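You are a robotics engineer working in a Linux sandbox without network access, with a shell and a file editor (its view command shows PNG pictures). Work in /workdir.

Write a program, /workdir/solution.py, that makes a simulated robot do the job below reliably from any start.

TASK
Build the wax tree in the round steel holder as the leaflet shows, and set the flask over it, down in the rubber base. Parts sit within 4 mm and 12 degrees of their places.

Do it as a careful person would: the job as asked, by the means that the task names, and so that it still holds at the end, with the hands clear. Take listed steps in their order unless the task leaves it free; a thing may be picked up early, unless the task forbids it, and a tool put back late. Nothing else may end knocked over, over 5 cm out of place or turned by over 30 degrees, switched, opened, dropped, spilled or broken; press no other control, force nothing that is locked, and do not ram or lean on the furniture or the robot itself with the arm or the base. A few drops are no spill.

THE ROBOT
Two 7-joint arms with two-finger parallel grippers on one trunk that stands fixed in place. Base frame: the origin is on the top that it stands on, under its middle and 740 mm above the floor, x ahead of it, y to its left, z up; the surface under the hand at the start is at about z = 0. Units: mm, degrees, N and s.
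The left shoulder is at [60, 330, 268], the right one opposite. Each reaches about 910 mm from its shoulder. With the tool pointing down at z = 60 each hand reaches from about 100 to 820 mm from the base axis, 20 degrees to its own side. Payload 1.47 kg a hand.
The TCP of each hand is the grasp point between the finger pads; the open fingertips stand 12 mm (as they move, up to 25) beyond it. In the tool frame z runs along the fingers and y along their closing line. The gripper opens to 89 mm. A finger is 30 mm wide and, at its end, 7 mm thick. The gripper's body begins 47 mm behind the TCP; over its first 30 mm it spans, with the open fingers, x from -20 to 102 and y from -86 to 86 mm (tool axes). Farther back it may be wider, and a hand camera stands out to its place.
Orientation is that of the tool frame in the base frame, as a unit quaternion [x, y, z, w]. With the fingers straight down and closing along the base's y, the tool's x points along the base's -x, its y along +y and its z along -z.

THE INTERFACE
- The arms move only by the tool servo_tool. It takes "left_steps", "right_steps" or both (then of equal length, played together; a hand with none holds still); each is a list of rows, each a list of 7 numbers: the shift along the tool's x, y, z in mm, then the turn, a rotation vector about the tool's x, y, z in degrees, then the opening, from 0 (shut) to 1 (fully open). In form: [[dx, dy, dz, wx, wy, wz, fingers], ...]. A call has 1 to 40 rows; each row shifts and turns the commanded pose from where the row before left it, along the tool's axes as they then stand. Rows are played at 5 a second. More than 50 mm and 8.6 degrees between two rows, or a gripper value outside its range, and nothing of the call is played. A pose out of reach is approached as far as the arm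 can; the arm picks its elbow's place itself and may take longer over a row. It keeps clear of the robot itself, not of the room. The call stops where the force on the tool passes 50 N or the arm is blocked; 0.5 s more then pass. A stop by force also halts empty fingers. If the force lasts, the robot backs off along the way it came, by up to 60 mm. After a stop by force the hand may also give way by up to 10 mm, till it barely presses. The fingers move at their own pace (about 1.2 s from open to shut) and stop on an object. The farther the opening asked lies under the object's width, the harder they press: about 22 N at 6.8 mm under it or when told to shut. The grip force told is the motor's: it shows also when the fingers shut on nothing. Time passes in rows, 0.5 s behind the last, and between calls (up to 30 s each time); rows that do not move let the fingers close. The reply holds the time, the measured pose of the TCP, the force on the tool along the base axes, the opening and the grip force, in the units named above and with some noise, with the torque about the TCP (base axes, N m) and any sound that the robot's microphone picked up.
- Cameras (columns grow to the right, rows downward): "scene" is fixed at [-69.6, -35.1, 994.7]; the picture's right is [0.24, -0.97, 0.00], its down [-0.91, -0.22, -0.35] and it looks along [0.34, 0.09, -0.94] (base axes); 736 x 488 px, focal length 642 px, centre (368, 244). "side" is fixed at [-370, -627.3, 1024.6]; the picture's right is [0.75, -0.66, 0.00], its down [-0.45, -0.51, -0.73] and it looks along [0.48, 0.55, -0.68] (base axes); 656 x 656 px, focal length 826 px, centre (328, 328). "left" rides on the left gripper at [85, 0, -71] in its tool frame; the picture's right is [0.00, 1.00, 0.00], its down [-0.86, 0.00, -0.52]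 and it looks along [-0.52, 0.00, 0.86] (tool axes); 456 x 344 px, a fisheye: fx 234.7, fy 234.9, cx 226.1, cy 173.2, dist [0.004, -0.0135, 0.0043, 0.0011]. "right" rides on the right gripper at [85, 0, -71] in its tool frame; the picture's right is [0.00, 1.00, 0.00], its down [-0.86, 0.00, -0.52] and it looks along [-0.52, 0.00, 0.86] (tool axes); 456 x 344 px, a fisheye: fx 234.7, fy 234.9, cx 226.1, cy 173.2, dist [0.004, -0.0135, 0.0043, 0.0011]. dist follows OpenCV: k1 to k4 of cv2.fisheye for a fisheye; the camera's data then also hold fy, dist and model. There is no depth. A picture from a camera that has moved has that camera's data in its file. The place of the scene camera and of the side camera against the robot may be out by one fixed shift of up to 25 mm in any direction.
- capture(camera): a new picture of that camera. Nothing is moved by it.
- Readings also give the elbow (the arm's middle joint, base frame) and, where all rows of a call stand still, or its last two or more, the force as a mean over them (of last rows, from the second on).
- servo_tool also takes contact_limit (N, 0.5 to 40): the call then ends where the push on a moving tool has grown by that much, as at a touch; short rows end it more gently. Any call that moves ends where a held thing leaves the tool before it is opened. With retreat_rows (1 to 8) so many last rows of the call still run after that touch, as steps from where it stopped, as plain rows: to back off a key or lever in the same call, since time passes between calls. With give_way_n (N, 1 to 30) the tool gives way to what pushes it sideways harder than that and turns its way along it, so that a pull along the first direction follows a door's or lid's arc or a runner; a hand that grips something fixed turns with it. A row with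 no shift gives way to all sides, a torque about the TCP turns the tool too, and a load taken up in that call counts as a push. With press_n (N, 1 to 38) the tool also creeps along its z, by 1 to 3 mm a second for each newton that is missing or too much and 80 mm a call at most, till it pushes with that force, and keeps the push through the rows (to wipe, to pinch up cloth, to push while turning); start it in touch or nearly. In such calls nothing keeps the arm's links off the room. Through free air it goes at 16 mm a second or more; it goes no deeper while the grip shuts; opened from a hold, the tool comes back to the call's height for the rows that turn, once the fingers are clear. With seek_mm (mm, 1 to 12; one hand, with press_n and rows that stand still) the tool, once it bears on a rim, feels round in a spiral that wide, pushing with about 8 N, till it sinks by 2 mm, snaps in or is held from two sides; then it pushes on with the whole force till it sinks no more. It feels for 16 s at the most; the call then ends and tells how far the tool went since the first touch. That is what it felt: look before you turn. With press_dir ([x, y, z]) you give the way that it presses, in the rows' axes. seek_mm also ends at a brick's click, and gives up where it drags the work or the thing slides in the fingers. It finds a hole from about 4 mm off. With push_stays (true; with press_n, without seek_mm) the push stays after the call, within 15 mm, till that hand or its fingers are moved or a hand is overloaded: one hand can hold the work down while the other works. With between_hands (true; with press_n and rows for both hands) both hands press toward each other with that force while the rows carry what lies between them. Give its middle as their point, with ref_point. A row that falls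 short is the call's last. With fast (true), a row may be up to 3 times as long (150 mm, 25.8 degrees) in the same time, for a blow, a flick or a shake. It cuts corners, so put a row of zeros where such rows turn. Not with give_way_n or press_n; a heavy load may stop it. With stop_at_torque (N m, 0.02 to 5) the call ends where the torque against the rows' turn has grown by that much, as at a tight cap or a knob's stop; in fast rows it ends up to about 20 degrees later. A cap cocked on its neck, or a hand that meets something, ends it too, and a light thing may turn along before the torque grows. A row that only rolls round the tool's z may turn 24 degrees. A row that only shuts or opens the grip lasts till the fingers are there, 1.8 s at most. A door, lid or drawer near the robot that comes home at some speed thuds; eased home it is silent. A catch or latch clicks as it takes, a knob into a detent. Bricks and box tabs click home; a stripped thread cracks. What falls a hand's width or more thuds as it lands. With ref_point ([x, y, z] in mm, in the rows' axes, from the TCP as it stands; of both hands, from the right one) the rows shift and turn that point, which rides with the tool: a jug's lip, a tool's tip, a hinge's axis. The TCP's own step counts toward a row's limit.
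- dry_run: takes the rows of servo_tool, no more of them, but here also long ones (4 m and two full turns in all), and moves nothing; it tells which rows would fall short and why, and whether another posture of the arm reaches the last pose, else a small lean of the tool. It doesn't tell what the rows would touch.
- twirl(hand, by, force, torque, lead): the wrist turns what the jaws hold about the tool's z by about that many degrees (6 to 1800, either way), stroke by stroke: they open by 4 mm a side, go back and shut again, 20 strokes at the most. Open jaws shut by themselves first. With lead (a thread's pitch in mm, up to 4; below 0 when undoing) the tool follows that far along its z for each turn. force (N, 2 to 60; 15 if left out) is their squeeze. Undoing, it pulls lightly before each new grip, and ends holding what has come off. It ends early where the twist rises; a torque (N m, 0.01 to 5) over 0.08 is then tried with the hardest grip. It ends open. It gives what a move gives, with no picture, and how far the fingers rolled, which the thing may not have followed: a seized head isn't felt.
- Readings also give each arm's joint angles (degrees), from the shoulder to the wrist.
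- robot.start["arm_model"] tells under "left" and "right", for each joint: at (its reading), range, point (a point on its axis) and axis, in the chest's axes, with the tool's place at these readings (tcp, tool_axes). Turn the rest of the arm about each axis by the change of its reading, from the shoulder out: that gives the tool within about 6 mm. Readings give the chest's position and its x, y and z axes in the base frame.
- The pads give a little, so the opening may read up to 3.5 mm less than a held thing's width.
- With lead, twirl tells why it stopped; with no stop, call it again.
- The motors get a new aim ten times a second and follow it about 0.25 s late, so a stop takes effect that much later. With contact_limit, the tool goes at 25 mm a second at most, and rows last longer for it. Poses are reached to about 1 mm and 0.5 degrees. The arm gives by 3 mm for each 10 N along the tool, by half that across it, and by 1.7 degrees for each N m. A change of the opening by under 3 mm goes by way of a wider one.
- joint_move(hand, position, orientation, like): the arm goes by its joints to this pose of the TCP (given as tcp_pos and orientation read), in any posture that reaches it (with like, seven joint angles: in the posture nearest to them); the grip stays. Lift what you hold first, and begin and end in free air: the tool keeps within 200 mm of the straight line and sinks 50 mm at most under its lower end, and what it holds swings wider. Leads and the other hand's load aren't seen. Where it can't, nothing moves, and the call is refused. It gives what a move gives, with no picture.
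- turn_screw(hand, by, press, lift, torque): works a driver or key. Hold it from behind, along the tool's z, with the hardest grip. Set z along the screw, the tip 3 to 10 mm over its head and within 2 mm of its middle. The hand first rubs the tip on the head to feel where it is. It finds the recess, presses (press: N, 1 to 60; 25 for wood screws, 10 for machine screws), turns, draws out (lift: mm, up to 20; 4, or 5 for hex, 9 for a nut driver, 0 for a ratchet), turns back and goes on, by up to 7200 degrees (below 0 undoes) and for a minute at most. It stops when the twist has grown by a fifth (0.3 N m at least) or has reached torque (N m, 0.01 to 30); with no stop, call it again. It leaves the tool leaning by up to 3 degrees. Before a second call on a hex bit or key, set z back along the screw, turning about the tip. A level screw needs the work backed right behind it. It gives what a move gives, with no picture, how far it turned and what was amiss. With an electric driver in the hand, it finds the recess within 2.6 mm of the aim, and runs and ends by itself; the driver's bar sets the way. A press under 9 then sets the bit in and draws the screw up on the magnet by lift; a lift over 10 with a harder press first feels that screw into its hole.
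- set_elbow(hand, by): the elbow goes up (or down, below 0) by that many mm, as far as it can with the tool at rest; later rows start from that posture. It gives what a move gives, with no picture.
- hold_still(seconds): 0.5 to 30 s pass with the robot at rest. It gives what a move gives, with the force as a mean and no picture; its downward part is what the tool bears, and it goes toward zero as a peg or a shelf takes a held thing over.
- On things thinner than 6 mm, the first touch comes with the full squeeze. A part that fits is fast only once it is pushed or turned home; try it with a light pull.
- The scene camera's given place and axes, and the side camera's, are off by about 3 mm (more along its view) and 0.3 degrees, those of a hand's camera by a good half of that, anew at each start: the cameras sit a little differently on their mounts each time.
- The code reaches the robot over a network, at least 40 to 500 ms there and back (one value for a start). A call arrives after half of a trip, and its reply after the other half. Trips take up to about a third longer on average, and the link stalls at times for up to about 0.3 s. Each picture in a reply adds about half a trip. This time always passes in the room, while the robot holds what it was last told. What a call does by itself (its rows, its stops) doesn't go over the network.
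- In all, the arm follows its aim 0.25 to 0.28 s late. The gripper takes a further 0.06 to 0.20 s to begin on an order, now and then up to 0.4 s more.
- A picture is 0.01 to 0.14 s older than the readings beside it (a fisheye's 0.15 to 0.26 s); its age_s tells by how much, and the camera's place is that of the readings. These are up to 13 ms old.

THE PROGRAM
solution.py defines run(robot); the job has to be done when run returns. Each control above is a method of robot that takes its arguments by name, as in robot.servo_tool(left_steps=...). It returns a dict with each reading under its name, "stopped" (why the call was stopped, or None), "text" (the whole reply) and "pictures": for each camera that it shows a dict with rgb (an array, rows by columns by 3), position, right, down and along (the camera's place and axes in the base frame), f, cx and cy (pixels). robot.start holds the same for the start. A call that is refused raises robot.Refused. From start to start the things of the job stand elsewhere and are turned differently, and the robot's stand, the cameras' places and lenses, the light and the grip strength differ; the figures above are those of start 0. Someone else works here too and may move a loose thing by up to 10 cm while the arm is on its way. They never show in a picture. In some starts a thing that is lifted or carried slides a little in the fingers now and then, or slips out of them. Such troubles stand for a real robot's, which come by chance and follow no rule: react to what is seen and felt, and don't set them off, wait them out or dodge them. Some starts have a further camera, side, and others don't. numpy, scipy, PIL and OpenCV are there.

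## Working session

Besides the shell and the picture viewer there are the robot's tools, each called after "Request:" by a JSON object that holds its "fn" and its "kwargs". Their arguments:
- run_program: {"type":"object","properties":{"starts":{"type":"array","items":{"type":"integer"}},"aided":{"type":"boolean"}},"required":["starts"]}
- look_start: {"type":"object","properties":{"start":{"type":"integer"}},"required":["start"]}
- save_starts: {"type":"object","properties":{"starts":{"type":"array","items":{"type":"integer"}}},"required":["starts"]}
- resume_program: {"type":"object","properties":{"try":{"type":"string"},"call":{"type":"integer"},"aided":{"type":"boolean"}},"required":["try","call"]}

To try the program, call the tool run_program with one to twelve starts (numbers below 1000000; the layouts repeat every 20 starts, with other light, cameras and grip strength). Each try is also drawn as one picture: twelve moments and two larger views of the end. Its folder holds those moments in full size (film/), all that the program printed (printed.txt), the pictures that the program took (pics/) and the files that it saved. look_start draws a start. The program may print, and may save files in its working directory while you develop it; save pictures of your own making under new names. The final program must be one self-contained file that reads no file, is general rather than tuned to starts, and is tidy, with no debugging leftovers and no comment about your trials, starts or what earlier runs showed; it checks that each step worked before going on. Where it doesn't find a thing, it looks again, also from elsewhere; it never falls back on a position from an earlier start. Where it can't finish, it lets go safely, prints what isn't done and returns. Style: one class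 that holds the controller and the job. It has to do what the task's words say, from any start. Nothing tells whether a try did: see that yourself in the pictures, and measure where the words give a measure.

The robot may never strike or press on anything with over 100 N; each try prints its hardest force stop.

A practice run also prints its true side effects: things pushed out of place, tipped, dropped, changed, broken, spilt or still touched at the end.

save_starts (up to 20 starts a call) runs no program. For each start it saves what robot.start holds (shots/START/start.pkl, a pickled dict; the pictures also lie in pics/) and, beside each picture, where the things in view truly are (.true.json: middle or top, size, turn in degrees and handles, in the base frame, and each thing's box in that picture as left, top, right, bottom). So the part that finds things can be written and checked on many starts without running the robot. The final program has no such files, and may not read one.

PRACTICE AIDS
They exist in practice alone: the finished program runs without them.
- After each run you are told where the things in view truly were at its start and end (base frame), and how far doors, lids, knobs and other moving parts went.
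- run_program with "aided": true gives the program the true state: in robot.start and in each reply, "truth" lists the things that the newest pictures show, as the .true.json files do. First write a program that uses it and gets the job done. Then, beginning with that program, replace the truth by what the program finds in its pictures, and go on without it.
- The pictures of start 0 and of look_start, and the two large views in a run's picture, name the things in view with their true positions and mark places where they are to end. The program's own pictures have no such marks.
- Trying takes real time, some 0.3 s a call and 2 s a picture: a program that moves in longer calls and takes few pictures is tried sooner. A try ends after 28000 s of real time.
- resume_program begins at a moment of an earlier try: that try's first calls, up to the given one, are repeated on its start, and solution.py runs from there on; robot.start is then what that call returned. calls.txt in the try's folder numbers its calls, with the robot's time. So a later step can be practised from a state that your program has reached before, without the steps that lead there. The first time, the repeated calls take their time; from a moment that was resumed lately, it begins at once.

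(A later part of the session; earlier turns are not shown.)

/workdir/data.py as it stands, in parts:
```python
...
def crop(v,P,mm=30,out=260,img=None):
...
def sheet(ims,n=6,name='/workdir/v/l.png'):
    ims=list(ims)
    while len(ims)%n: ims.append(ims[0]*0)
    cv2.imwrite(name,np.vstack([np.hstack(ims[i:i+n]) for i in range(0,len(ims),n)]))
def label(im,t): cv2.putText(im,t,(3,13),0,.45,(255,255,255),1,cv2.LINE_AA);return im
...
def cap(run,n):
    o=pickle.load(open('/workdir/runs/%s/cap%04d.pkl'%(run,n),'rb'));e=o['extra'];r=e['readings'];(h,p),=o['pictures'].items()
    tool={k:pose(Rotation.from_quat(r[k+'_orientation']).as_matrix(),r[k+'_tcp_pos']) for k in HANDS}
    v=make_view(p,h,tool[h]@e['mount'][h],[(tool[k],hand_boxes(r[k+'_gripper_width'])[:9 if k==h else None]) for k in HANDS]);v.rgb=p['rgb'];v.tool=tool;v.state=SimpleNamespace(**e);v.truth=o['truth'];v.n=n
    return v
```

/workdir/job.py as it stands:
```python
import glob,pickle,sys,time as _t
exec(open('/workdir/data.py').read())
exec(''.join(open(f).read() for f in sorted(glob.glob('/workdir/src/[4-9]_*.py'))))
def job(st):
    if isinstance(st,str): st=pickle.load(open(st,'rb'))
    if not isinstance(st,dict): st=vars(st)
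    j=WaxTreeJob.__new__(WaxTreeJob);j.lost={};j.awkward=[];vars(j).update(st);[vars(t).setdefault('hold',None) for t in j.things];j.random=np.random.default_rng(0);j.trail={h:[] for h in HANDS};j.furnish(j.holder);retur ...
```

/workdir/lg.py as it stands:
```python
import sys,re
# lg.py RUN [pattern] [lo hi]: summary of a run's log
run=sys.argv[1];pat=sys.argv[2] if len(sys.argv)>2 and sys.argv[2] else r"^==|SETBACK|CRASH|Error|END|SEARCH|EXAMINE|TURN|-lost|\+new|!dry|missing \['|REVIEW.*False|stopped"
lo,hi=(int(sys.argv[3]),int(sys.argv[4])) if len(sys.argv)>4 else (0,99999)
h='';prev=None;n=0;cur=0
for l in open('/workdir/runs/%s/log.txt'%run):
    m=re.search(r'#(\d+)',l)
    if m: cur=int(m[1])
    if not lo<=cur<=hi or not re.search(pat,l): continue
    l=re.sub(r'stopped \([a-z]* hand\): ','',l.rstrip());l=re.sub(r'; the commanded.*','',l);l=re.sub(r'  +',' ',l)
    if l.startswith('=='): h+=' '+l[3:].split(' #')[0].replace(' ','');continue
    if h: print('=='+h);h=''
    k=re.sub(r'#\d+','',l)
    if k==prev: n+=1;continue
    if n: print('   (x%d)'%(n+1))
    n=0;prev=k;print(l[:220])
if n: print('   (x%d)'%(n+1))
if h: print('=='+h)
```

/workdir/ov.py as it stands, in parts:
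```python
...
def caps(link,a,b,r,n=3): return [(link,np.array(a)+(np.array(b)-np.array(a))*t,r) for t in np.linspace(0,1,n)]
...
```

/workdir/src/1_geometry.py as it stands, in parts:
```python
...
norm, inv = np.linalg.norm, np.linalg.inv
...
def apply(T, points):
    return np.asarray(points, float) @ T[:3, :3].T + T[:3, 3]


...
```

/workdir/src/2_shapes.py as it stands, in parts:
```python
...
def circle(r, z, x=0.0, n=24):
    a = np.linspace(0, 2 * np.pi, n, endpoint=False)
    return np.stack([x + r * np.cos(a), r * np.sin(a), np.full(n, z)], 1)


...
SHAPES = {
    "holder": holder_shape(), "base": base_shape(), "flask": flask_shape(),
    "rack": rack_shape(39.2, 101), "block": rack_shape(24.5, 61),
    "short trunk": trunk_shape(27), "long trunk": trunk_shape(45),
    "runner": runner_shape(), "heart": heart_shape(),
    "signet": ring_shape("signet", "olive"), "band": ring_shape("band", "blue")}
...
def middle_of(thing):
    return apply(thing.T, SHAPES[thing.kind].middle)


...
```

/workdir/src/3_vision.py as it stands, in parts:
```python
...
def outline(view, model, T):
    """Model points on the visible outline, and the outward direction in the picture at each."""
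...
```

Request:
{"fn": "run_program", "kwargs": {"starts": [3,13,17,18,19,12,1,14], "aided": true}}

```text
start 3: the program ran to its end; ended at 1562 s after 958 calls; force stops 0; side effects: none; picture: runs/027_start3/film.png
truly, at the start (base frame, mm): rubber sprue base middle [397.0, -285.0, 10.0], turned -28.0 degrees; short wax trunk middle [126.0, 141.0, 14.0], turned -7.0 degrees; wax runner middle [235.0, -338.0, 9.0], turned -148.0 degrees; green signet pattern middle [139.0, 256.0, 4.0], turned -23.0 degrees; green signet pattern middle [375.0, 281.0, 4.0], turned 124.0 degrees; green signet pattern middle [200.0, 173.0, 4.0], turned -26.0 degrees; green signet pattern middle [241.0, -246.0, 4.0], turned 140.0 degrees; green signet pattern middle [179.0, -52.0, 4.0], turned 11.0 degrees; long wax trunk middle [216.0, 40.0, 23.0], turned 145.0 degrees; wax runner middle [461.0, -147.0, 9.0], turned 99.0 degrees; blue band pattern middle [302.0, 215.0, 25.0], turned 3.0 degrees; blue band pattern middle [304.0, 175.0, 25.0], turned 3.0 degrees; blue band pattern middle [305.0, 135.0, 25.0], turned 3.0 degrees; blue band pattern middle [307.0, 95.0, 25.0], turned 3.0 degrees; blue band pattern middle [309.0, 55.0, 25.0], turned 3.0 degrees; purple heart pattern middle [442.0, -30.0, 18.0], turned -155.0 degrees
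truly, at the end (base frame, mm): rubber sprue base middle [337.0, -70.0, 14.0], turned -27.0 degrees; short wax trunk middle [337.0, -70.0, 26.0], turned 0.0 degrees; wax runner middle [336.0, -73.0, 89.0], turned -18.0 degrees; green signet pattern middle [328.0, -100.0, 55.0], turned -108.0 degrees; green signet pattern middle [360.0, -88.0, 55.0], turned 146.0 degrees; green signet pattern middle [308.0, -73.0, 55.0], turned -176.0 degrees; green signet pattern middle [358.0, -54.0, 55.0], turned -143.0 degrees; long wax trunk middle [337.0, -71.0, 65.0], turned 141.0 degrees; wax runner middle [339.0, -69.0, 41.0], turned 128.0 degrees; blue band pattern middle [328.0, -97.0, 102.0], turned -108.0 degrees; blue band pattern middle [327.0, -43.0, 102.0], turned -72.0 degrees; blue band pattern middle [361.0, -86.0, 102.0], turned 144.0 degrees; blue band pattern middle [308.0, -72.0, 102.0], turned 180.0 degrees; blue band pattern middle [360.0, -53.0, 102.0], turned 37.0 degrees; purple heart pattern middle [337.0, -71.0, 108.0], turned -92.0 degrees; perforated steel flask middle [336.0, -71.0, 74.0], turned 93.0 degrees

start 13: the program ran to its end; ended at 1830 s after 923 calls; force stops 0; side effects: none; picture: runs/027_start13/film.png
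truly, at the start (base frame, mm): rubber sprue base middle [368.0, -240.0, 10.0], turned -69.0 degrees; short wax trunk middle [401.0, 207.0, 14.0], turned -92.0 degrees; wax runner middle [118.0, 20.0, 9.0], turned 117.0 degrees; green signet pattern middle [193.0, 53.0, 4.0], turned 142.0 degrees; green signet pattern middle [291.0, 24.0, 8.0], turned 63.0 degrees; green signet pattern middle [227.0, -115.0, 4.0], turned -20.0 degrees; green signet pattern middle [340.0, 30.0, 8.0], turned 40.0 degrees; green signet pattern middle [171.0, -146.0, 4.0], turned -70.0 degrees; long wax trunk middle [78.0, 241.0, 23.0], turned 56.0 degrees; wax runner middle [229.0, -224.0, 9.0], turned 19.0 degrees; blue band pattern middle [246.0, 299.0, 25.0], turned 0.0 degrees; blue band pattern middle [245.0, 259.0, 25.0], turned 0.0 degrees; blue band pattern middle [245.0, 219.0, 25.0], turned 0.0 degrees; blue band pattern middle [245.0, 179.0, 25.0], turned 0.0 degrees; blue band pattern middle [245.0, 139.0, 25.0], turned 0.0 degrees; purple heart pattern middle [442.0, 102.0, 18.0], turned 133.0 degrees
truly, at the end (base frame, mm): rubber sprue base middle [286.0, -20.0, 14.0], turned -68.0 degrees; short wax trunk middle [287.0, -20.0, 26.0], turned -92.0 degrees; wax runner middle [286.0, -23.0, 41.0], turned -19.0 degrees; green signet pattern middle [310.0, -6.0, 55.0], turned 47.0 degrees; green signet pattern middle [308.0, -38.0, 55.0], turned -25.0 degrees; green signet pattern middle [277.0, 6.0, 55.0], turned 104.0 degrees; green signet pattern middle [257.0, -22.0, 55.0], turned 180.0 degrees; green signet pattern middle [276.0, -49.0, 55.0], turned -107.0 degrees; long wax trunk middle [286.0, -21.0, 65.0], turned 159.0 degrees; wax runner middle [284.0,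 -20.0, 89.0], turned -92.0 degrees; blue band pattern middle [277.0, -48.0, 102.0], turned 70.0 degrees; blue band pattern middle [280.0, 6.0, 102.0], turned -74.0 degrees; blue band pattern middle [309.0, -38.0, 102.0], turned 141.0 degrees; blue band pattern middle [258.0, -21.0, 102.0], turned 179.0 degrees; blue band pattern middle [312.0, -3.0, 102.0], turned 33.0 degrees; purple heart pattern middle [287.0, -20.0, 108.0], turned 89.0 degrees

start 17: the program ran to its end; ended at 1410 s after 900 calls; force stops 0; side effects: none; picture: runs/027_start17/film.png
truly, at the start (base frame, mm): rubber sprue base middle [495.0, -221.0, 10.0], turned 83.0 degrees; short wax trunk middle [172.0, 170.0, 14.0], turned 97.0 degrees; wax runner middle [288.0, -231.0, 9.0], turned -70.0 degrees; green signet pattern middle [481.0, 155.0, 4.0], turned -55.0 degrees; green signet pattern middle [189.0, 104.0, 4.0], turned -16.0 degrees; green signet pattern middle [166.0, 304.0, 4.0], turned 26.0 degrees; green signet pattern middle [312.0, -17.0, 13.0], turned -5.0 degrees; green signet pattern middle [200.0, -176.0, 4.0], turned -136.0 degrees; long wax trunk middle [249.0, 6.0, 23.0], turned -71.0 degrees; wax runner middle [180.0, -34.0, 9.0], turned 157.0 degrees; blue band pattern middle [312.0, 231.0, 25.0], turned 2.0 degrees; blue band pattern middle [313.0, 191.0, 25.0], turned 2.0 degrees; blue band pattern middle [315.0, 151.0, 25.0], turned 2.0 degrees; blue band pattern middle [316.0, 111.0, 25.0], turned 2.0 degrees; blue band pattern middle [318.0, 71.0, 25.0], turned 2.0 degrees; purple heart pattern middle [290.0, 329.0, 18.0], turned -155.0 degrees
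truly, at the end (base frame, mm): rubber sprue base middle [336.0, -69.0, 14.0], turned 83.0 degrees; short wax trunk middle [336.0, -70.0, 26.0], turned 96.0 degrees; wax runner middle [338.0, -72.0, 89.0], turned 55.0 degrees; green signet pattern middle [358.0, -86.0, 55.0], turned -36.0 degrees; green signet pattern middle [306.0, -72.0, 55.0], turned -179.0 degrees; green signet pattern middle [326.0, -99.0, 55.0], turned -108.0 degrees; green signet pattern middle [358.0, -54.0, 55.0], turned -143.0 degrees; green signet pattern middle [325.0, -43.0, 55.0], turned 109.0 degrees; long wax trunk middle [336.0, -70.0, 65.0], turned -56.0 degrees; wax runner middle [338.0, -68.0, 41.0], turned 127.0 degrees; blue band pattern middle [328.0, -98.0, 102.0], turned -108.0 degrees; blue band pattern middle [327.0, -43.0, 102.0], turned 109.0 degrees; blue band pattern middle [360.0, -89.0, 102.0], turned 144.0 degrees; blue band pattern middle [306.0, -70.0, 102.0], turned -179.0 degrees; blue band pattern middle [361.0, -54.0, 102.0], turned 38.0 degrees; purple heart pattern middle [336.0, -70.0, 108.0], turned -90.0 degrees

start 18: the program ran to its end; ended at 2024 s after 1118 calls; force stops 0; side effects: none; picture: runs/027_start18/film.png
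truly, at the start (base frame, mm): rubber sprue base middle [438.0, -216.0, 10.0], turned -167.0 degrees; short wax trunk middle [559.0, 229.0, 14.0], turned -166.0 degrees; wax runner middle [307.0, -275.0, 9.0], turned -3.0 degrees; green signet pattern middle [398.0, 4.0, 4.0], turned 99.0 degrees; green signet pattern middle [107.0, 87.0, 13.0], turned -97.0 degrees; green signet pattern middle [462.0, -49.0, 4.0], turned 107.0 degrees; green signet pattern middle [294.0, -46.0, 11.0], turned 30.0 degrees; green signet pattern middle [300.0, 77.0, 4.0], turned -151.0 degrees; long wax trunk middle [250.0, -99.0, 23.0], turned -141.0 degrees; wax runner middle [217.0, -166.0, 9.0], turned 62.0 degrees; blue band pattern middle [193.0, 164.0, 25.0], turned -12.0 degrees; blue band pattern middle [184.0, 124.0, 25.0], turned -12.0 degrees; blue band pattern middle [176.0, 85.0, 25.0], turned -12.0 degrees; blue band pattern middle [167.0, 46.0, 25.0], turned -12.0 degrees; blue band pattern middle [159.0, 7.0, 25.0], turned -12.0 degrees; purple heart pattern middle [282.0, 326.0, 18.0], turned -95.0 degrees
truly, at the end (base frame, mm): rubber sprue base middle [337.0, -69.0, 14.0], turned -166.0 degrees; short wax trunk middle [337.0, -69.0, 26.0], turned -153.0 degrees; wax runner middle [307.0, -275.0, 9.0], turned -3.0 degrees; green signet pattern middle [308.0, -68.0, 55.0], turned 180.0 degrees; green signet pattern middle [156.0, 170.0, 34.0], turned 81.0 degrees; green signet pattern middle [328.0, -42.0, 55.0], turned 108.0 degrees; green signet pattern middle [358.0, -52.0, 55.0], turned -142.0 degrees; green signet pattern middle [360.0, -86.0, 55.0], turned 144.0 degrees; long wax trunk middle [250.0, -99.0, 23.0], turned -141.0 degrees; wax runner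 middle [336.0, -67.0, 41.0], turned -162.0 degrees; blue band pattern middle [194.0, 164.0, 25.0], turned -7.0 degrees; blue band pattern middle [185.0, 124.0, 25.0], turned -13.0 degrees; blue band pattern middle [176.0, 85.0, 25.0], turned -13.0 degrees; blue band pattern middle [168.0, 46.0, 25.0], turned -12.0 degrees; blue band pattern middle [159.0, 7.0, 25.0], turned -12.0 degrees; purple heart pattern middle [282.0, 326.0, 18.0], turned -95.0 degrees
Stopped: the signet was not gripped. Not done: signet 5, long trunk, upper runner, band 1, band 2, band 3, band 4, band 5, heart, flask

start 19: the program ran to its end; ended at 8154 s after 4892 calls; force stops 0; side effects: none; picture: runs/027_start19/film.png
truly, at the start (base frame, mm): rubber sprue base middle [261.0, -179.0, 10.0], turned -81.0 degrees; short wax trunk middle [92.0, -101.0, 14.0], turned -112.0 degrees; wax runner middle [377.0, 126.0, 9.0], turned -178.0 degrees; green signet pattern middle [80.0, 72.0, 4.0], turned -146.0 degrees; green signet pattern middle [108.0, 243.0, 4.0], turned -177.0 degrees; green signet pattern middle [309.0, 38.0, 9.0], turned -81.0 degrees; green signet pattern middle [323.0, -75.0, 4.0], turned -81.0 degrees; green signet pattern middle [231.0, 366.0, 4.0], turned -143.0 degrees; long wax trunk middle [250.0, 68.0, 27.0], turned -166.0 degrees; wax runner middle [170.0, -53.0, 9.0], turned 65.0 degrees; blue band pattern middle [225.0, 328.0, 25.0], turned -2.0 degrees; blue band pattern middle [223.0, 288.0, 25.0], turned -2.0 degrees; blue band pattern middle [222.0, 248.0, 25.0], turned -2.0 degrees; blue band pattern middle [220.0, 208.0, 25.0], turned -2.0 degrees; blue band pattern middle [219.0, 168.0, 25.0], turned -2.0 degrees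; purple heart pattern middle [381.0, 65.0, 18.0], turned -88.0 degrees
truly, at the end (base frame, mm): rubber sprue base middle [237.0, 31.0, 14.0], turned -79.0 degrees; short wax trunk middle [238.0, 31.0, 26.0], turned -106.0 degrees; wax runner middle [377.0, 126.0, 9.0], turned -178.0 degrees; green signet pattern middle [261.0, 13.0, 55.0], turned 143.0 degrees; green signet pattern middle [434.0, -15.0, 4.0], turned 10.0 degrees; green signet pattern middle [253.0, 59.0, 21.0], turned 12.0 degrees; green signet pattern middle [263.0, 48.0, 55.0], turned -144.0 degrees; green signet pattern middle [210.0, 32.0, 55.0], turned -1.0 degrees; long wax trunk middle [355.0, 0.0, 23.0], turned 179.0 degrees; wax runner middle [237.0, 33.0, 41.0], turned -163.0 degrees; blue band pattern middle [225.0, 328.0, 25.0], turned -2.0 degrees; blue band pattern middle [224.0, 288.0, 25.0], turned -2.0 degrees; blue band pattern middle [223.0, 248.0, 25.0], turned -2.0 degrees; blue band pattern middle [222.0, 208.0, 25.0], turned -2.0 degrees; blue band pattern middle [221.0, 168.0, 25.0], turned -1.0 degrees; purple heart pattern middle [381.0, 65.0, 18.0], turned -88.0 degrees
Stopped: no signet is to be seen. Not done: signet 4, signet 5, long trunk, upper runner, band 1, band 2, band 3, band 4, band 5, heart, flask

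start 12: the program ran to its end; ended at 1360 s after 719 calls; force stops 0; side effects: none; picture: runs/027_start12/film.png
truly, at the start (base frame, mm): rubber sprue base middle [438.0, -201.0, 10.0], turned -84.0 degrees; short wax trunk middle [472.0, 149.0, 14.0], turned 174.0 degrees; wax runner middle [264.0, -112.0, 9.0], turned 174.0 degrees; green signet pattern middle [432.0, 319.0, 4.0], turned 81.0 degrees; green signet pattern middle [371.0, 89.0, 11.0], turned 138.0 degrees; green signet pattern middle [465.0, 193.0, 4.0], turned 73.0 degrees; green signet pattern middle [120.0, 16.0, 4.0], turned 174.0 degrees; green signet pattern middle [416.0, -110.0, 4.0], turned -130.0 degrees; long wax trunk middle [446.0, 7.0, 23.0], turned 140.0 degrees; wax runner middle [135.0, -187.0, 9.0], turned -57.0 degrees; blue band pattern middle [302.0, 254.0, 25.0], turned -37.0 degrees; blue band pattern middle [278.0, 222.0, 25.0], turned -37.0 degrees; blue band pattern middle [254.0, 190.0, 25.0], turned -37.0 degrees; blue band pattern middle [230.0, 158.0, 25.0], turned -37.0 degrees; blue band pattern middle [206.0, 126.0, 25.0], turned -37.0 degrees; purple heart pattern middle [363.0, 321.0, 18.0], turned -107.0 degrees
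truly, at the end (base frame, mm): rubber sprue base middle [337.0, 31.0, 14.0], turned -83.0 degrees; short wax trunk middle [337.0, 31.0, 26.0], turned 177.0 degrees; wax runner middle [336.0, 28.0, 41.0], turned -18.0 degrees; green signet pattern middle [164.0, 181.0, 14.0], turned -103.0 degrees; green signet pattern middle [128.0, 205.0, 4.0], turned -64.0 degrees; green signet pattern middle [228.0, -56.0, 4.0], turned 60.0 degrees; green signet pattern middle [130.0, 151.0, 4.0], turned -162.0 degrees; green signet pattern middle [152.0, 203.0, 18.0], turned 108.0 degrees; long wax trunk middle [446.0, 7.0, 23.0], turned 140.0 degrees; wax runner middle [135.0, -187.0, 9.0], turned -57.0 degrees; blue band pattern middle [303.0, 253.0, 25.0], turned -37.0 degrees; blue band pattern middle [279.0, 221.0, 25.0], turned -37.0 degrees; blue band pattern middle [255.0, 189.0, 25.0], turned -37.0 degrees; blue band pattern middle [231.0, 157.0, 25.0], turned -37.0 degrees; blue band pattern middle [209.0, 125.0, 25.0], turned -37.0 degrees; purple heart pattern middle [363.0, 321.0, 18.0], turned -107.0 degrees
Stopped: the signet has moved. Not done: signet 1, signet 2, signet 3, signet 4, signet 5, long trunk, upper runner, band 1, band 2, band 3, band 4, band 5, heart, flask

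start 1: the program ran to its end; ended at 1952 s after 1169 calls; force stops 0; side effects: none; picture: runs/027_start1/film.png
truly, at the start (base frame, mm): rubber sprue base middle [326.0, -284.0, 10.0], turned -69.0 degrees; short wax trunk middle [239.0, 10.0, 14.0], turned -5.0 degrees; wax runner middle [144.0, -160.0, 9.0], turned -134.0 degrees; green signet pattern middle [368.0, 243.0, 4.0], turned 104.0 degrees; green signet pattern middle [473.0, 197.0, 4.0], turned -148.0 degrees; green signet pattern middle [157.0, 126.0, 4.0], turned 162.0 degrees; green signet pattern middle [447.0, 74.0, 4.0], turned 40.0 degrees; green signet pattern middle [398.0, -142.0, 4.0], turned -26.0 degrees; long wax trunk middle [356.0, -78.0, 27.0], turned -89.0 degrees; wax runner middle [156.0, -23.0, 9.0], turned -105.0 degrees; blue band pattern middle [290.0, 218.0, 25.0], turned -8.0 degrees; blue band pattern middle [284.0, 179.0, 25.0], turned -8.0 degrees; blue band pattern middle [278.0, 139.0, 25.0], turned -8.0 degrees; blue band pattern middle [272.0, 100.0, 25.0], turned -8.0 degrees; blue band pattern middle [266.0, 60.0, 25.0], turned -8.0 degrees; purple heart pattern middle [461.0, -136.0, 18.0], turned 121.0 degrees
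truly, at the end (base frame, mm): rubber sprue base middle [336.0, -69.0, 14.0], turned -68.0 degrees; short wax trunk middle [336.0, -69.0, 26.0], turned -5.0 degrees; wax runner middle [336.0, -72.0, 89.0], turned -17.0 degrees; green signet pattern middle [361.0, -88.0, 55.0], turned -40.0 degrees; green signet pattern middle [309.0, -68.0, 55.0], turned 179.0 degrees; green signet pattern middle [326.0, -42.0, 55.0], turned -69.0 degrees; green signet pattern middle [325.0, -97.0, 55.0], turned -107.0 degrees; green signet pattern middle [360.0, -53.0, 55.0], turned 31.0 degrees; long wax trunk middle [336.0, -69.0, 65.0], turned -66.0 degrees; wax runner middle [339.0, -71.0, 41.0], turned 52.0 degrees; blue band pattern middle [328.0, -97.0, 102.0], turned 72.0 degrees; blue band pattern middle [328.0, -43.0, 102.0], turned -72.0 degrees; blue band pattern middle [361.0, -85.0, 102.0], turned 143.0 degrees; blue band pattern middle [308.0, -68.0, 102.0], turned 179.0 degrees; blue band pattern middle [360.0, -50.0, 102.0], turned -144.0 degrees; purple heart pattern middle [336.0, -70.0, 108.0], turned 90.0 degrees

start 14: the program ran to its end; ended at 1464 s after 870 calls; force stops 0; side effects: none; picture: runs/027_start14/film.png
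truly, at the start (base frame, mm): rubber sprue base middle [492.0, -322.0, 10.0], turned 8.0 degrees; short wax trunk middle [127.0, -74.0, 14.0], turned -51.0 degrees; wax runner middle [442.0, -164.0, 9.0], turned 82.0 degrees; green signet pattern middle [210.0, 43.0, 4.0], turned 4.0 degrees; green signet pattern middle [251.0, 7.0, 4.0], turned 133.0 degrees; green signet pattern middle [172.0, -175.0, 4.0], turned 21.0 degrees; green signet pattern middle [459.0, 43.0, 4.0], turned 60.0 degrees; green signet pattern middle [502.0, -104.0, 4.0], turned -109.0 degrees; long wax trunk middle [448.0, 183.0, 23.0], turned -72.0 degrees; wax runner middle [262.0, -254.0, 9.0], turned -170.0 degrees; blue band pattern middle [299.0, 265.0, 25.0], turned 8.0 degrees; blue band pattern middle [305.0, 225.0, 25.0], turned 8.0 degrees; blue band pattern middle [310.0, 186.0, 25.0], turned 8.0 degrees; blue band pattern middle [316.0, 146.0, 25.0], turned 8.0 degrees; blue band pattern middle [322.0, 107.0, 25.0], turned 8.0 degrees; purple heart pattern middle [172.0, 92.0, 18.0], turned 25.0 degrees
truly, at the end (base frame, mm): rubber sprue base middle [338.0, -70.0, 14.0], turned 8.0 degrees; short wax trunk middle [338.0, -70.0, 26.0], turned -50.0 degrees; wax runner middle [337.0, -68.0, 41.0], turned -162.0 degrees; green signet pattern middle [359.0, -86.0, 55.0], turned 143.0 degrees; green signet pattern middle [359.0, -52.0, 55.0], turned 38.0 degrees; green signet pattern middle [329.0, -45.0, 55.0], turned -72.0 degrees; green signet pattern middle [327.0, -97.0, 55.0], turned -108.0 degrees; long wax trunk middle [337.0, -71.0, 65.0], turned -75.0 degrees; wax runner middle [336.0, -74.0, 89.0], turned -18.0 degrees; blue band pattern middle [329.0, -100.0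, 102.0], turned 72.0 degrees; blue band pattern middle [326.0, -44.0, 102.0], turned -73.0 degrees; blue band pattern middle [359.0, -88.0, 102.0], turned 143.0 degrees; blue band pattern middle [308.0, -73.0, 102.0], turned 0.0 degrees; blue band pattern middle [362.0, -55.0, 102.0], turned -143.0 degrees; purple heart pattern middle [337.0, -71.0, 108.0], turned 90.0 degrees; perforated steel flask middle [339.0, -71.0, 74.0], turned -90.0 degrees
```

```bash
cd /workdir; for s in 3 13 17 1 14; do echo "--- $s"; python lg.py 027_start$s | cut -c1-170; done
```

```text
--- 3
== rubberbase shorttrunk
 #135 227s servo r [338.1 -67.9 53.2] F [-0.2 -0.9 1.1] w 11.5 L stopped in row 5 (right hand): it sank and bears again, or is held from two sides
== lowerrunner signet1 signet2 signet3 signet4
 !dry left hand would fall short: row 3, 4, 5, 6 (row 3: the arm would meet the robot's body; short by 6.0 mm and 0.0 degrees; no clear posture reaches the last pose from
SETBACK #414 signet 4 the left arm cannot reach down there
 !dry left hand would fall short: row 3, 4, 5, 6 (row 3: the arm would meet the robot's body; short by 10.0 mm and 0.0 degrees; no clear posture reaches the last pose fro
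SETBACK #420 signet 4 the left arm cannot reach down there
 !dry left hand would fall short: row 3, 4, 5, 6 (row 3: the arm would meet the robot's body; short by 10.0 mm and 0.0 degrees; no clear posture reaches the last pose fro
SETBACK #425 signet 4 the left arm cannot reach down there
 !dry left hand would fall short: row 3, 4, 5, 6 (row 3: the arm would meet the robot's body; short by 10.0 mm and 0.0 degrees; another posture of the arm reaches the las
SETBACK #431 signet 4 the left arm cannot reach down there
== signet5
 !dry right hand would fall short: row 2, 3 (row 2: the arm would meet the robot's body; short by 9.0 mm and 0.0 degrees; another posture of the arm reaches the last pose
SETBACK #538 signet 5 the right arm cannot reach down there
== longtrunk upperrunner band1 band2 band3 band4 band5 heart flask
 #938 1537s servo l [298. -99.3 133.1] F [ 0.8 0.8 -2. ] w 4.8 L stopped in row 5 (left hand): it sank and bears again, or is held from two sides
END 1562s #955 cpu 251
--- 13
== rubberbase
EXAMINE #84 signet[344.5 24.7 8.4] y40 t88 s0.93L
 +new #94 signet[344.8 24.8 7.4] y39 t88 s0.90L
EXAMINE #94 signet[296.8 21.3 7.8] y62 t85 s0.95L
 +new #103 signet[296.8 21.3 8.2] y63 t85 s0.94
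== shorttrunk lowerrunner signet1 signet2 signet3 signet4 signet5
SETBACK #587 signet 5 the signet has slid in the fingers
== longtrunk upperrunner band1 band2 band3 band4 band5 heart flask
END 1830s #919 cpu 227
--- 17
== rubberbase
EXAMINE #89 signet[311.4 -23.9 11.1] y-6 t96 s0.92L
 +new #98 signet[311.1 -23.8 11.4] y-5 t96 s0.95L
== shorttrunk
 #177 291s servo l [336.1 -66.2 51.2] F [-1.3 -0.1 0.5] w 11.7 L stopped in row 5 (left hand): it sank and bears again, or is held from two sides
== lowerrunner signet1 signet2 signet3
SETBACK #340 signet 3 there is no room to grip the signet
== signet4
 !dry left hand would fall short: row 4, 5, 6 (row 4: the arm would meet the robot's body; short by 5.0 mm and 0.0 degrees; another posture of the arm reaches the last po
SETBACK #427 signet 4 the left arm cannot reach down there
SETBACK #434 signet 4 the right arm refused a move
== signet5
SETBACK #507 signet 5 the right arm refused a move
 #522 845s servo l [174.6 287. 73.3] F [ 0.3 -0.3 -0.3] w 22.8 L stopped in row 6 (left hand): the arm was blocked (forearm on something outside)
 #523 847s joint l [175.5 284. 76. ] F [-0.3 0. -0.1] w 22.8 [ -42 33 84 153 -34 92 -158] !DEV like [ -28 21 59 138 -15 95 -119] the arm was blocked
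SETBACK #523 signet 5 the left arm was stopped on its way
 #525 850s joint l [176.4 281.7 78.3] F [-0.6 -0.8 -0.6] w 22.8 [ -43 32 85 152 -33 91 -155] !DEV like [ -29 19 58 136 -13 94 -113] the arm was blocked (forearm on someth
SETBACK #525 signet 5 the left arm was stopped on its way
 #527 852s joint l [176.7 280.1 79. ] F [-0.5 -0.4 -0.1] w 22.8 [ -43 31 86 152 -32 91 -154] !DEV like [ -27 16 54 133 -8 95 -104] the arm was blocked
SETBACK #527 signet 5 the left arm was stopped on its way
 #529 855s joint l [177.3 277.9 80.5] F [0.1 0. 1. ] w 22.8 [ -44 31 87 152 -32 91 -153] !DEV like [ -27 15 55 133 -8 94 -103] the arm was blocked (forearm on something o
SETBACK #529 signet 5 the left arm was stopped on its way
 #531 858s joint l [177.9 275.5 82.1] F [0.6 0.5 0.5] w 22.8 [ -45 30 88 152 -31 90 -152] !DEV like [ -28 15 56 133 -8 94 -102] the arm was blocked
SETBACK #531 signet 5 the left arm was stopped on its way
== longtrunk upperrunner band1 band2 band3 band4 band5 heart flask
END 1410s #897 cpu 220
--- 1
== rubberbase shorttrunk
 #162 298s servo l [335. -68.6 47.3] F [ 0.3 -0.5 0.7] w 11.4 L stopped in row 5 (left hand): it sank and bears again, or is held from two sides
== lowerrunner signet1 signet2
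SETBACK #336 signet 2 the signet did not go in
   (x5)
 -lost #471 signet[205.4 -30. 27. ] y61 t2 s0.60
 +new #523 signet[258.1 17. 4.2] y-45 t85 s0.81
== signet3 signet4
EXAMINE #630 signet[259.7 17.8 5.6] y-48 t82 s0.94L
 +new #640 signet[259.4 16.7 3.8] y-47 t82 s0.94L
== signet5
SETBACK #783 signet 5 the signet did not go in
== longtrunk upperrunner band1 band2 band3 band4 band5 heart flask
SETBACK #1115 flask the flask slipped out
 #1117 1857s servo l [278.2 346.2 180.6] F [1.2 0.4 0.3] w 0.1 L stopped in row 1 (left hand): the held thing left the tool
SEARCH #1117 ['flask']
 +new #1127 flask[312.9 353.4 65. ] y1 t0 s0.86
END 1952s #1167 cpu 198
--- 14
== rubberbase shorttrunk
 #135 232s servo l [335.7 -70.1 48. ] F [ 0.5 -0.2 -0.1] w 12.2 L stopped in row 5 (left hand): it sank and bears again, or is held from two sides
== lowerrunner signet1 signet2 signet3 signet4
SETBACK #413 signet 4 the signet was not gripped
 -lost #424 signet[ 174.3 -180.8 4.2] y23 t85 s0.60
 +new #424 signet[208. -95.1 4.2] y24 t85 s0.99
SETBACK #424 signet 4 the signet has moved
== signet5 longtrunk upperrunner band1 band2 band3 band4 band5 heart flask
END 1464s #870 cpu 147
```

```bash
cd /workdir && python lg.py 027_start12 "^==|SETBACK|CRASH|PICK|DRAG|SEARCH|EXAMINE|-lost|\+new|INSERT|RACKSH|HOLES|LETGO" 190 420 | cut -c1-150
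```

```text
 INSERT #209 rack right yaw 180 lean 45
 RACKSHIFT [-2.5 -2.5 0. ]
 LETGO foot [155.3 163.2 8.2] off [ 0.7 0.5 -0.8]
 -lost #222 signet[149.2 163.6 33.3] y-177 t0 s0.60
 +new #222 signet[134.8 207.5 4.2] y113 t85 s0.94
PICK #222 left signet[ 409.8 -104.9 4.2] y-131 t85 s0.96 tilt 40 cost 51 hold 30 rack
 INSERT #247 rack left yaw -120 lean 43
SETBACK #249 signet 1 the rack has moved
 LETGO foot [ 302. -149.9 1.8] off [ 0.2 -1.5 -3.1]
HOLES [ 22.7 -77.5] [22. 83.2]
PICK #271 right signet[ 326. -136.2 4.2] y120 t85 s0.95 tilt 40 cost 16 hold 30 rack
SETBACK #285 signet 1 the signet was not gripped
PICK #286 left signet[ 326.1 -135.7 4.2] y120 t85 s0.95 tilt 40 cost 47 hold 30 rack
 -lost #292 signet[ 325.7 -135.4 4.2] y121 t85 s0.60
 +new #292 signet[271.9 -93.3 4.2] y125 t85 s0.95
SETBACK #292 signet 1 the signet has moved
PICK #293 left signet[271.9 -93.3 4.2] y125 t85 s0.95 tilt 40 cost 19 hold 30 rack
 INSERT #315 rack left yaw -120 lean 42
 RACKSHIFT [0. 0. 0.]
 LETGO foot [155.6 160.5 8.2] off [ 1.6 0.6 -0.8]
 -lost #330 signet[154.2 159.1 33.3] y-123 t0 s0.60
 +new #330 signet[156.2 190.5 18.4] y37 t85 s0.83
PICK #330 left signet[156.2 190.5 18.4] y37 t85 s0.83 tilt 40 cost 16 hold 30 rack
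SETBACK #333 signet 1 the signet has moved
EXAMINE #334 signet[135.8 206.3 8. ] y109 t77 s0.79L
 +new #341 signet[146.2 193.3 0.8] y68 t94 s0.65L
PICK #341 left signet[121.9 23.3 4.2] y174 t85 s0.96 tilt 40 cost 119 hold 30 rack
 INSERT #368 rack left yaw -150 lean 45
 RACKSHIFT [0. 0. 0.]
 LETGO foot [154.7 159.3 8.7] off [ 0.7 -0.6 -0.3]
 -lost #379 signet[155.1 160.8 33.3] y-145 t0 s0.60
 +new #379 signet[137.4 182.6 7.2] y22 t86 s0.80L
EXAMINE #379 signet[137.4 182.6 7.2] y22 t86 s0.80L
 -lost #389 signet[145.7 197.5 8.4] y15 t58 s0.60L
 +new #389 signet[147.7 158.2 18.4] y31 t85 s0.70
 +new #389 signet[134.4 208.1 4.2] y116 t85 s0.85
PICK #389 left signet[147.7 158.2 18.4] y31 t85 s0.70 tilt 40 cost 53 hold 30 rack
SETBACK #404 signet 1 the signet was not gripped
PICK #405 right signet[148.2 157.5 18.4] y25 t85 s0.66 tilt 40 cost 63 hold 30 rack
 -lost #413 signet[147.4 193. 4.1] y69 t83 s0.73L
 -lost #413 signet[148.6 160.9 18.4] y30 t85 s0.60
 +new #413 signet[132.3 144.8 4.2] y18 t85 s0.97
 +new #413 signet[141.9 215.1 4.2] y-3 t85 s0.80
SETBACK #413 signet 1 the signet has moved
PICK #414 left signet[439.5 322.4 4.2] y83 t85 s0.94 tilt 30 cost 12 hold 40 rack
```

```bash
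cd /workdir && grep -h "HOLES\|rack\[" runs/027_start*/log.txt runs/023_start12/log.txt | cut -c1-200; python lg.py 027_start12 . 205 222 | cut -c1-140; cat > t57.py <<'E'
exec(open('/workdir/job.py').read())
# t57.py RUN mm caps...: crops round the rack with its outline and holes
run=sys.argv[1];ims=[]
for n in map(int,sys.argv[3:]):
    v=cap(run,n);s=v.state;r=[t for t in s.things if t.kind=='rack'][0]
    im,pr=crop(v,middle_of(r),float(sys.argv[2]),440)
    for t in s.things:
        if norm(middle_of(t)-middle_of(r))<150:
            for u in pr(apply(t.T,outline(v,SHAPES[t.kind],t.T)[0][::2])): cv2.circle(im,tuple(int(a) for a in np.round(u)),0,(0,255,255),-1)
    for h in s.holes: cv2.circle(im,tuple(int(a) for a in np.round(pr(h))),5,(0,0,255),1)
    ims.append(label(im,str(n)))
sheet(ims,min(3,len(ims)))
E
ls runs/027_start12/cap0[012]* | xargs -n1 basename | tr -d 'cap.kl' | tr '\n' ' '
```

```text
HOLES [ 19.5 -79.2] [ 19.3 -39.5] [19.3  0.2] [19.4 40. ] [19.5 79.8]
  rack[258.2 142.2  14. ] y171 t0 s0.89
HOLES [ 24.6 -79.9] [ 24.4 -36.7] [24.7 -2.1] [24.5 41.5] [24.4 78.3]
  rack[223.9 212.7  14. ] y143 t0 s0.81
HOLES [ 22.7 -77.5] [22.  83.2]
HOLES [-19.8 -79.6] [-19.8 -40. ] [-19.7  -0.1] [-19.4  39.6] [-19.5  79.8]
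  rack[225.  218.5  14. ] y-0 t0 s0.89
HOLES [-19.5 -79.2] [-19.6 -39.8] [-19.7   0.1] [-19.6  39.8] [-19.5  79.3]
  rack[290.7 182.5  14. ] y8 t0 s0.89
HOLES [-19.4 -79.5] [-19.6 -40. ] [-19.4  -0.5] [-19.8  39.4] [-19.4  79. ]
  rack[294.6 149.9  14. ] y2 t0 s0.90
HOLES [ 19.6 -79.3] [ 19.8 -39.7] [19.6  0. ] [19.7 39.8] [19.8 79.7]
  rack[156.2  89.4  14. ] y168 t0 s0.89
HOLES [-19.3 -79.3] [-19.5 -39.7] [-19.7  -0.1] [-19.6  39.6] [-19.6  79.4]
  rack[201.8 249.   14. ] y-2 t0 s0.89
HOLES [-19.5 -79.1] [-19.6 -39.6] [-19.9   0.5] [-19.8  40. ] [-20.   80.1]
  rack[285.4 133.4  14. ] y2 t0 s0.89
HOLES [ 24.6 -36.6] [24.5 -4.4] [24.9 37.1] [24.3 75.4]
  rack[224.  212.7  14. ] y143 t0 s0.81
 #205 capture left
 GAUGE #205 4 signet agree 0.71 dfoot [-0.6 -0.1 1. ] drot [ 0. -0.2 0. ]
 #206 388s joint r [ 424.4 -177.2 439.9] F [ 0. 0.5 -0.3] w 22.9 [ 1 -12 1 100 33 100 -15]
 #207 390s joint r [494.2 -32.3 199.5] F [ 0. -0.3 -0.8] w 22.9 [ 27 1 8 127 1 33 -4]
 #208 392s joint r [383.5 90.5 131.6] F [0.1 0.5 0.2] w 22.9 [ 47 8 3 141 -14 -1 2]
 #209 393s joint r [156.8 140.6 97.8] F [0.3 0.1 0.3] w 22.9 [ 64 14 3 155 -28 -35 6]
 INSERT #209 rack right yaw 180 lean 45
 #211 capture right
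 GAUGE #211 1 signet agree 0.39 dfoot [-1.9 0.8 -2.1] drot [-0.5 -5.3 -1.4]
 RACKSHIFT [-2.5 -2.5 0. ]
 #213 398s servo r [154. 136.4 50.2] F [ 0.2 -0.3 -0.1] w 22.9 L4
 #214 399s servo r [154. 137.6 51.3] F [-0.2 -0.1 -0.1] w 22.9 L
 #215 400s servo r [154.9 138.7 51.1] F [-0.2 0.4 -0.2] w 22.9 L
 #216 401s servo r [154.8 138.5 51.1] F [-0.6 -0.1 -0.5] w 22.9 L
 #217 406s servo r [155.3 138.4 42.3] F [0.2 0.7 0.1] w 22.9 L3 TOUCH
 LETGO foot [155.3 163.2 8.2] off [ 0.7 0.5 -0.8]
 #218 407s servo r [155.3 138.4 42.3] F [ 0.4 -0.2 -0.2] w 29.0 L
 #219 409s servo r [155.1 136.3 98.5] F [-0.2 0. 0.8] w 29.0 L
 #220 410s servo r [155.3 136.5 98.3] F [-0.2 -0.6 0.1] w 50.1 L
 #222 capture right
 -lost #222 signet[149.2 163.6 33.3] y-177 t0 s0.60
 +new #222 signet[134.8 207.5 4.2] y113 t85 s0.94
PICK #222 left signet[ 409.8 -104.9 4.2] y-131 t85 s0.96 tilt 40 cost 51 hold 30 rack
0005 0008 0011 0014 0017 0021 0024 0027 0030 0033 0036 0039 0042 0045 0048 0051 0054 0059 0062 0065 0068 0071 0074 0077 0081 0084 0087 0091 0108 0112 0125 0133 0139 0148 0160 0163 0173 0182 0187 0200 0201 0204 0205 0211 0222 0229 0240 0241 0244 0245 0249 0262 0268 0271 0274 0292 0296 
```

```bash
cd /workdir && OMP_NUM_THREADS=1 python t57.py 027_start12 125 84 87 211 222 249 268
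```

```text
(no output)
```

View /workdir/v/l.png

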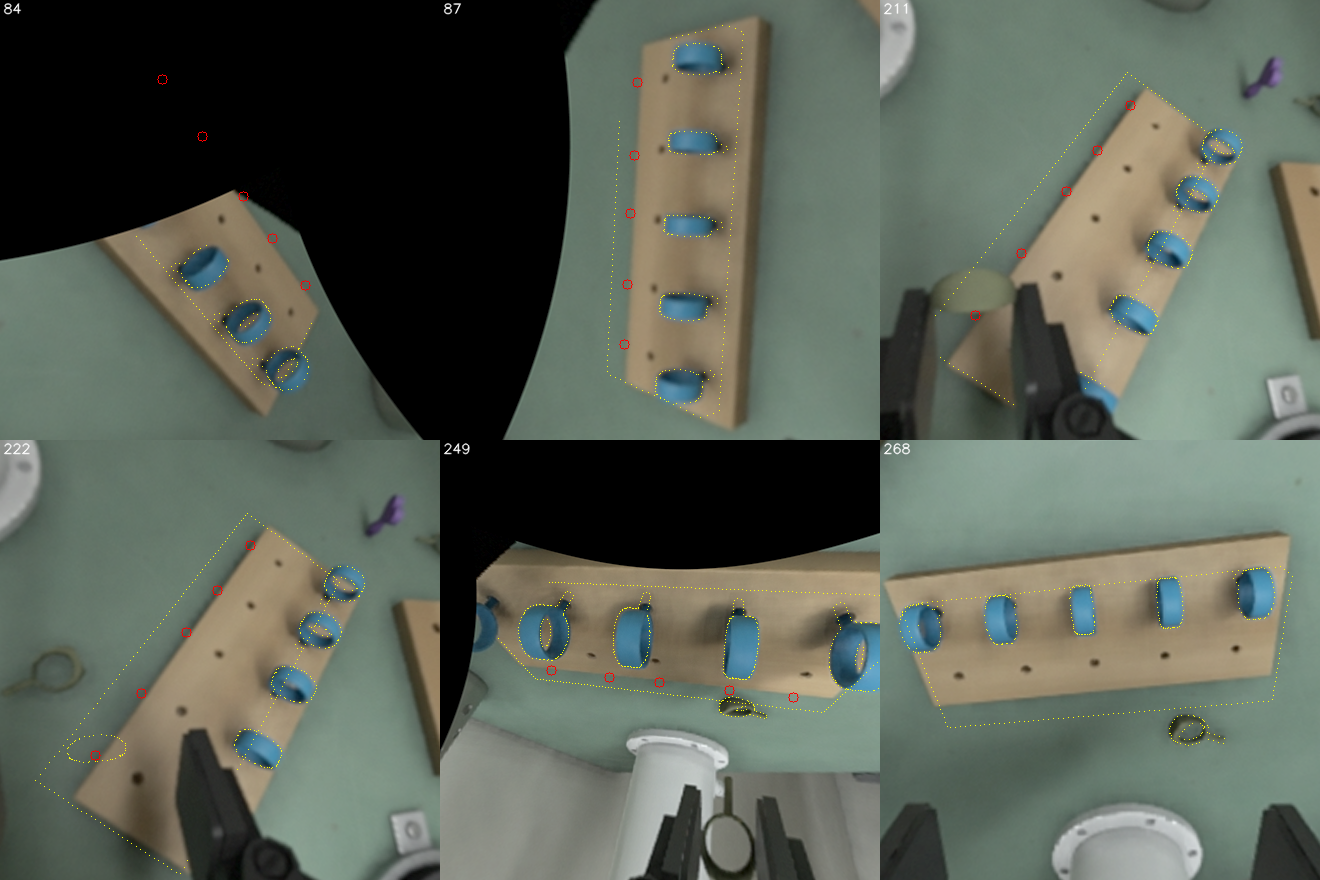

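```bash
cd /workdir && python lg.py 027_start1 "^==|SETBACK|CRASH|PICK|DRAG|SEARCH|EXAMINE|-lost|\+new|INSERT|RACKSH|HOLES|LETGO|GAUGE|LEAN" 270 530 | cut -c1-130 | head -70; python lg.py 027_start1 "servo" 318 337 | cut -c1-100
```

```text
 GAUGE #279 4 signet agree 0.63 dfoot [1.5 0.5 1.5] drot [ 0.7 -0.2 2. ]
 INSERT #282 rack right yaw 180 lean 45
 GAUGE #284 1 signet agree 0.69 dfoot [ 0.3 -0.1 -0.3] drot [-0.4 3.5 -0.6]
 RACKSHIFT [ 0.3 -0.1 0. ]
 LETGO foot [231.6 105. 6.2] off [-0.9 -0. -2.8]
PICK #293 left signet[229.8 104.5 33.3] y-178 t0 s0.79 tilt 0 cost 34 hold 0 seat
 GAUGE #311 2 signet agree 0.39 dfoot [-1. -0.2 0.8] drot [-0. -1.6 -0. ]
 INSERT #314 signet 2 left yaw 180 lean 2
 GAUGE #316 1 signet agree 0.49 dfoot [ 0.7 -0.1 0. ] drot [-0.1 1. 0. ]
 LEAN #322 13.0
 LEAN #329 9.7
 LEAN #334 15.6
SETBACK #336 signet 2 the signet did not go in
 GAUGE #342 2 signet agree 0.45 dfoot [-1. -0.1 0.3] drot [-0. -1.4 0.1]
 INSERT #345 signet 2 left yaw 180 lean 3
 GAUGE #347 1 signet agree 0.54 dfoot [ 0.4 -0.1 0. ] drot [-0.1 0.5 0. ]
 LEAN #353 13.9
 LEAN #360 16.0
 LEAN #366 4.6
SETBACK #368 signet 2 the signet did not go in
 GAUGE #375 2 signet agree 0.43 dfoot [-0.2 -0.1 0.6] drot [-0.1 0.5 -0. ]
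 INSERT #378 signet 2 left yaw 180 lean 3
 GAUGE #380 1 signet agree 0.55 dfoot [ 0.7 -0.1 0. ] drot [0. 0.9 0. ]
 LEAN #386 14.9
 LEAN #391 8.9
 LEAN #397 17.5
SETBACK #399 signet 2 the signet did not go in
 GAUGE #406 2 signet agree 0.43 dfoot [-0.4 -0. 0.4] drot [-0.1 -0.1 0. ]
 INSERT #409 signet 2 left yaw 180 lean 2
 GAUGE #411 1 signet agree 0.55 dfoot [ 0. -0.1 0. ] drot [ 0. -0.2 0.1]
 LEAN #417 18.2
 LEAN #422 15.8
 LEAN #427 13.2
SETBACK #429 signet 2 the signet did not go in
 GAUGE #436 2 signet agree 0.43 dfoot [-0.2 -0. 0.3] drot [-0. 0.2 0.1]
 INSERT #439 signet 2 left yaw 180 lean 3
 GAUGE #441 1 signet agree 0.54 dfoot [ 0.2 -0.1 0. ] drot [0. 0.2 0.1]
 LEAN #447 16.6
 LEAN #454 15.8
 LEAN #459 16.7
SETBACK #461 signet 2 the signet did not go in
 LETGO foot [206.5 -28.9 -0. ] off [ 1. 0.1 -3.1]
 -lost #471 signet[205.4 -30. 27. ] y61 t2 s0.60
PICK #471 left signet[468.9 201.8 4.2] y-147 t85 s0.94 tilt 50 cost 69 hold 40 rack
 GAUGE #492 4 signet agree 0.57 dfoot [0.4 0.2 0.9] drot [-0.3 0.4 -0.1]
 INSERT #494 rack left yaw -90 lean 36
 GAUGE #496 1 signet agree 0.39 dfoot [-0.8 0. 0.6] drot [ 0.6 -1.5 1.2]
 RACKSHIFT [1.1 0.2 0. ]
 LETGO foot [232.1 105.9 8.3] off [-1.4 0.6 -0.7]
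PICK #517 right signet[231.8 105.8 33.3] y-89 t0 s0.86 tilt 0 cost 27 hold 0 seat
 +new #523 signet[258.1 17. 4.2] y-45 t85 s0.81
 #318 564s servo l [306.3 -68.3 101.4] F [-0.1 -0.5 0.4] w 10.9 L4
 #319 565s servo l [305.8 -69.3 101.4] F [-0.2 -0.3 0.8] w 10.9 L
 #320 567s servo l [305.5 -69.2 95.3] F [-0.1 -0.4 -0.3] w 10.9 L
 #323 571s servo l [305.1 -69.7 102.8] F [-0.7 -0.7 0.2] w 10.9 L
 #324 572s servo l [305. -69.7 102.7] F [ 0.3 0.6 -0.7] w 10.9 L4
 #325 573s servo l [305.6 -68.6 101.3] F [-0.4 1.1 0.3] w 10.9 L
 #326 574s servo l [303.9 -69.3 101.6] F [0.7 1.3 0. ] w 10.9 L
 #327 576s servo l [304.6 -68.3 95.9] F [ 1.4 0.3 -0.1] w 10.9 L
 #330 581s servo l [304.4 -68.7 101.9] F [-0.2 -0.3 0.2] w 10.9 L
 #331 582s servo l [306.4 -69.5 102.1] F [ 0.5 0.2 -0.1] w 10.9 L4
 #332 584s servo l [306.7 -68.9 94.5] F [-0.1 0.2 -0.1] w 10.9 L
 #335 588s servo l [306.6 -68.8 101.6] F [0.8 0. 0.2] w 10.9 L
 #336 590s servo l [307.1 -68.9 157.6] F [ 0.2 -0.8 0.4] w 10.9 L
```

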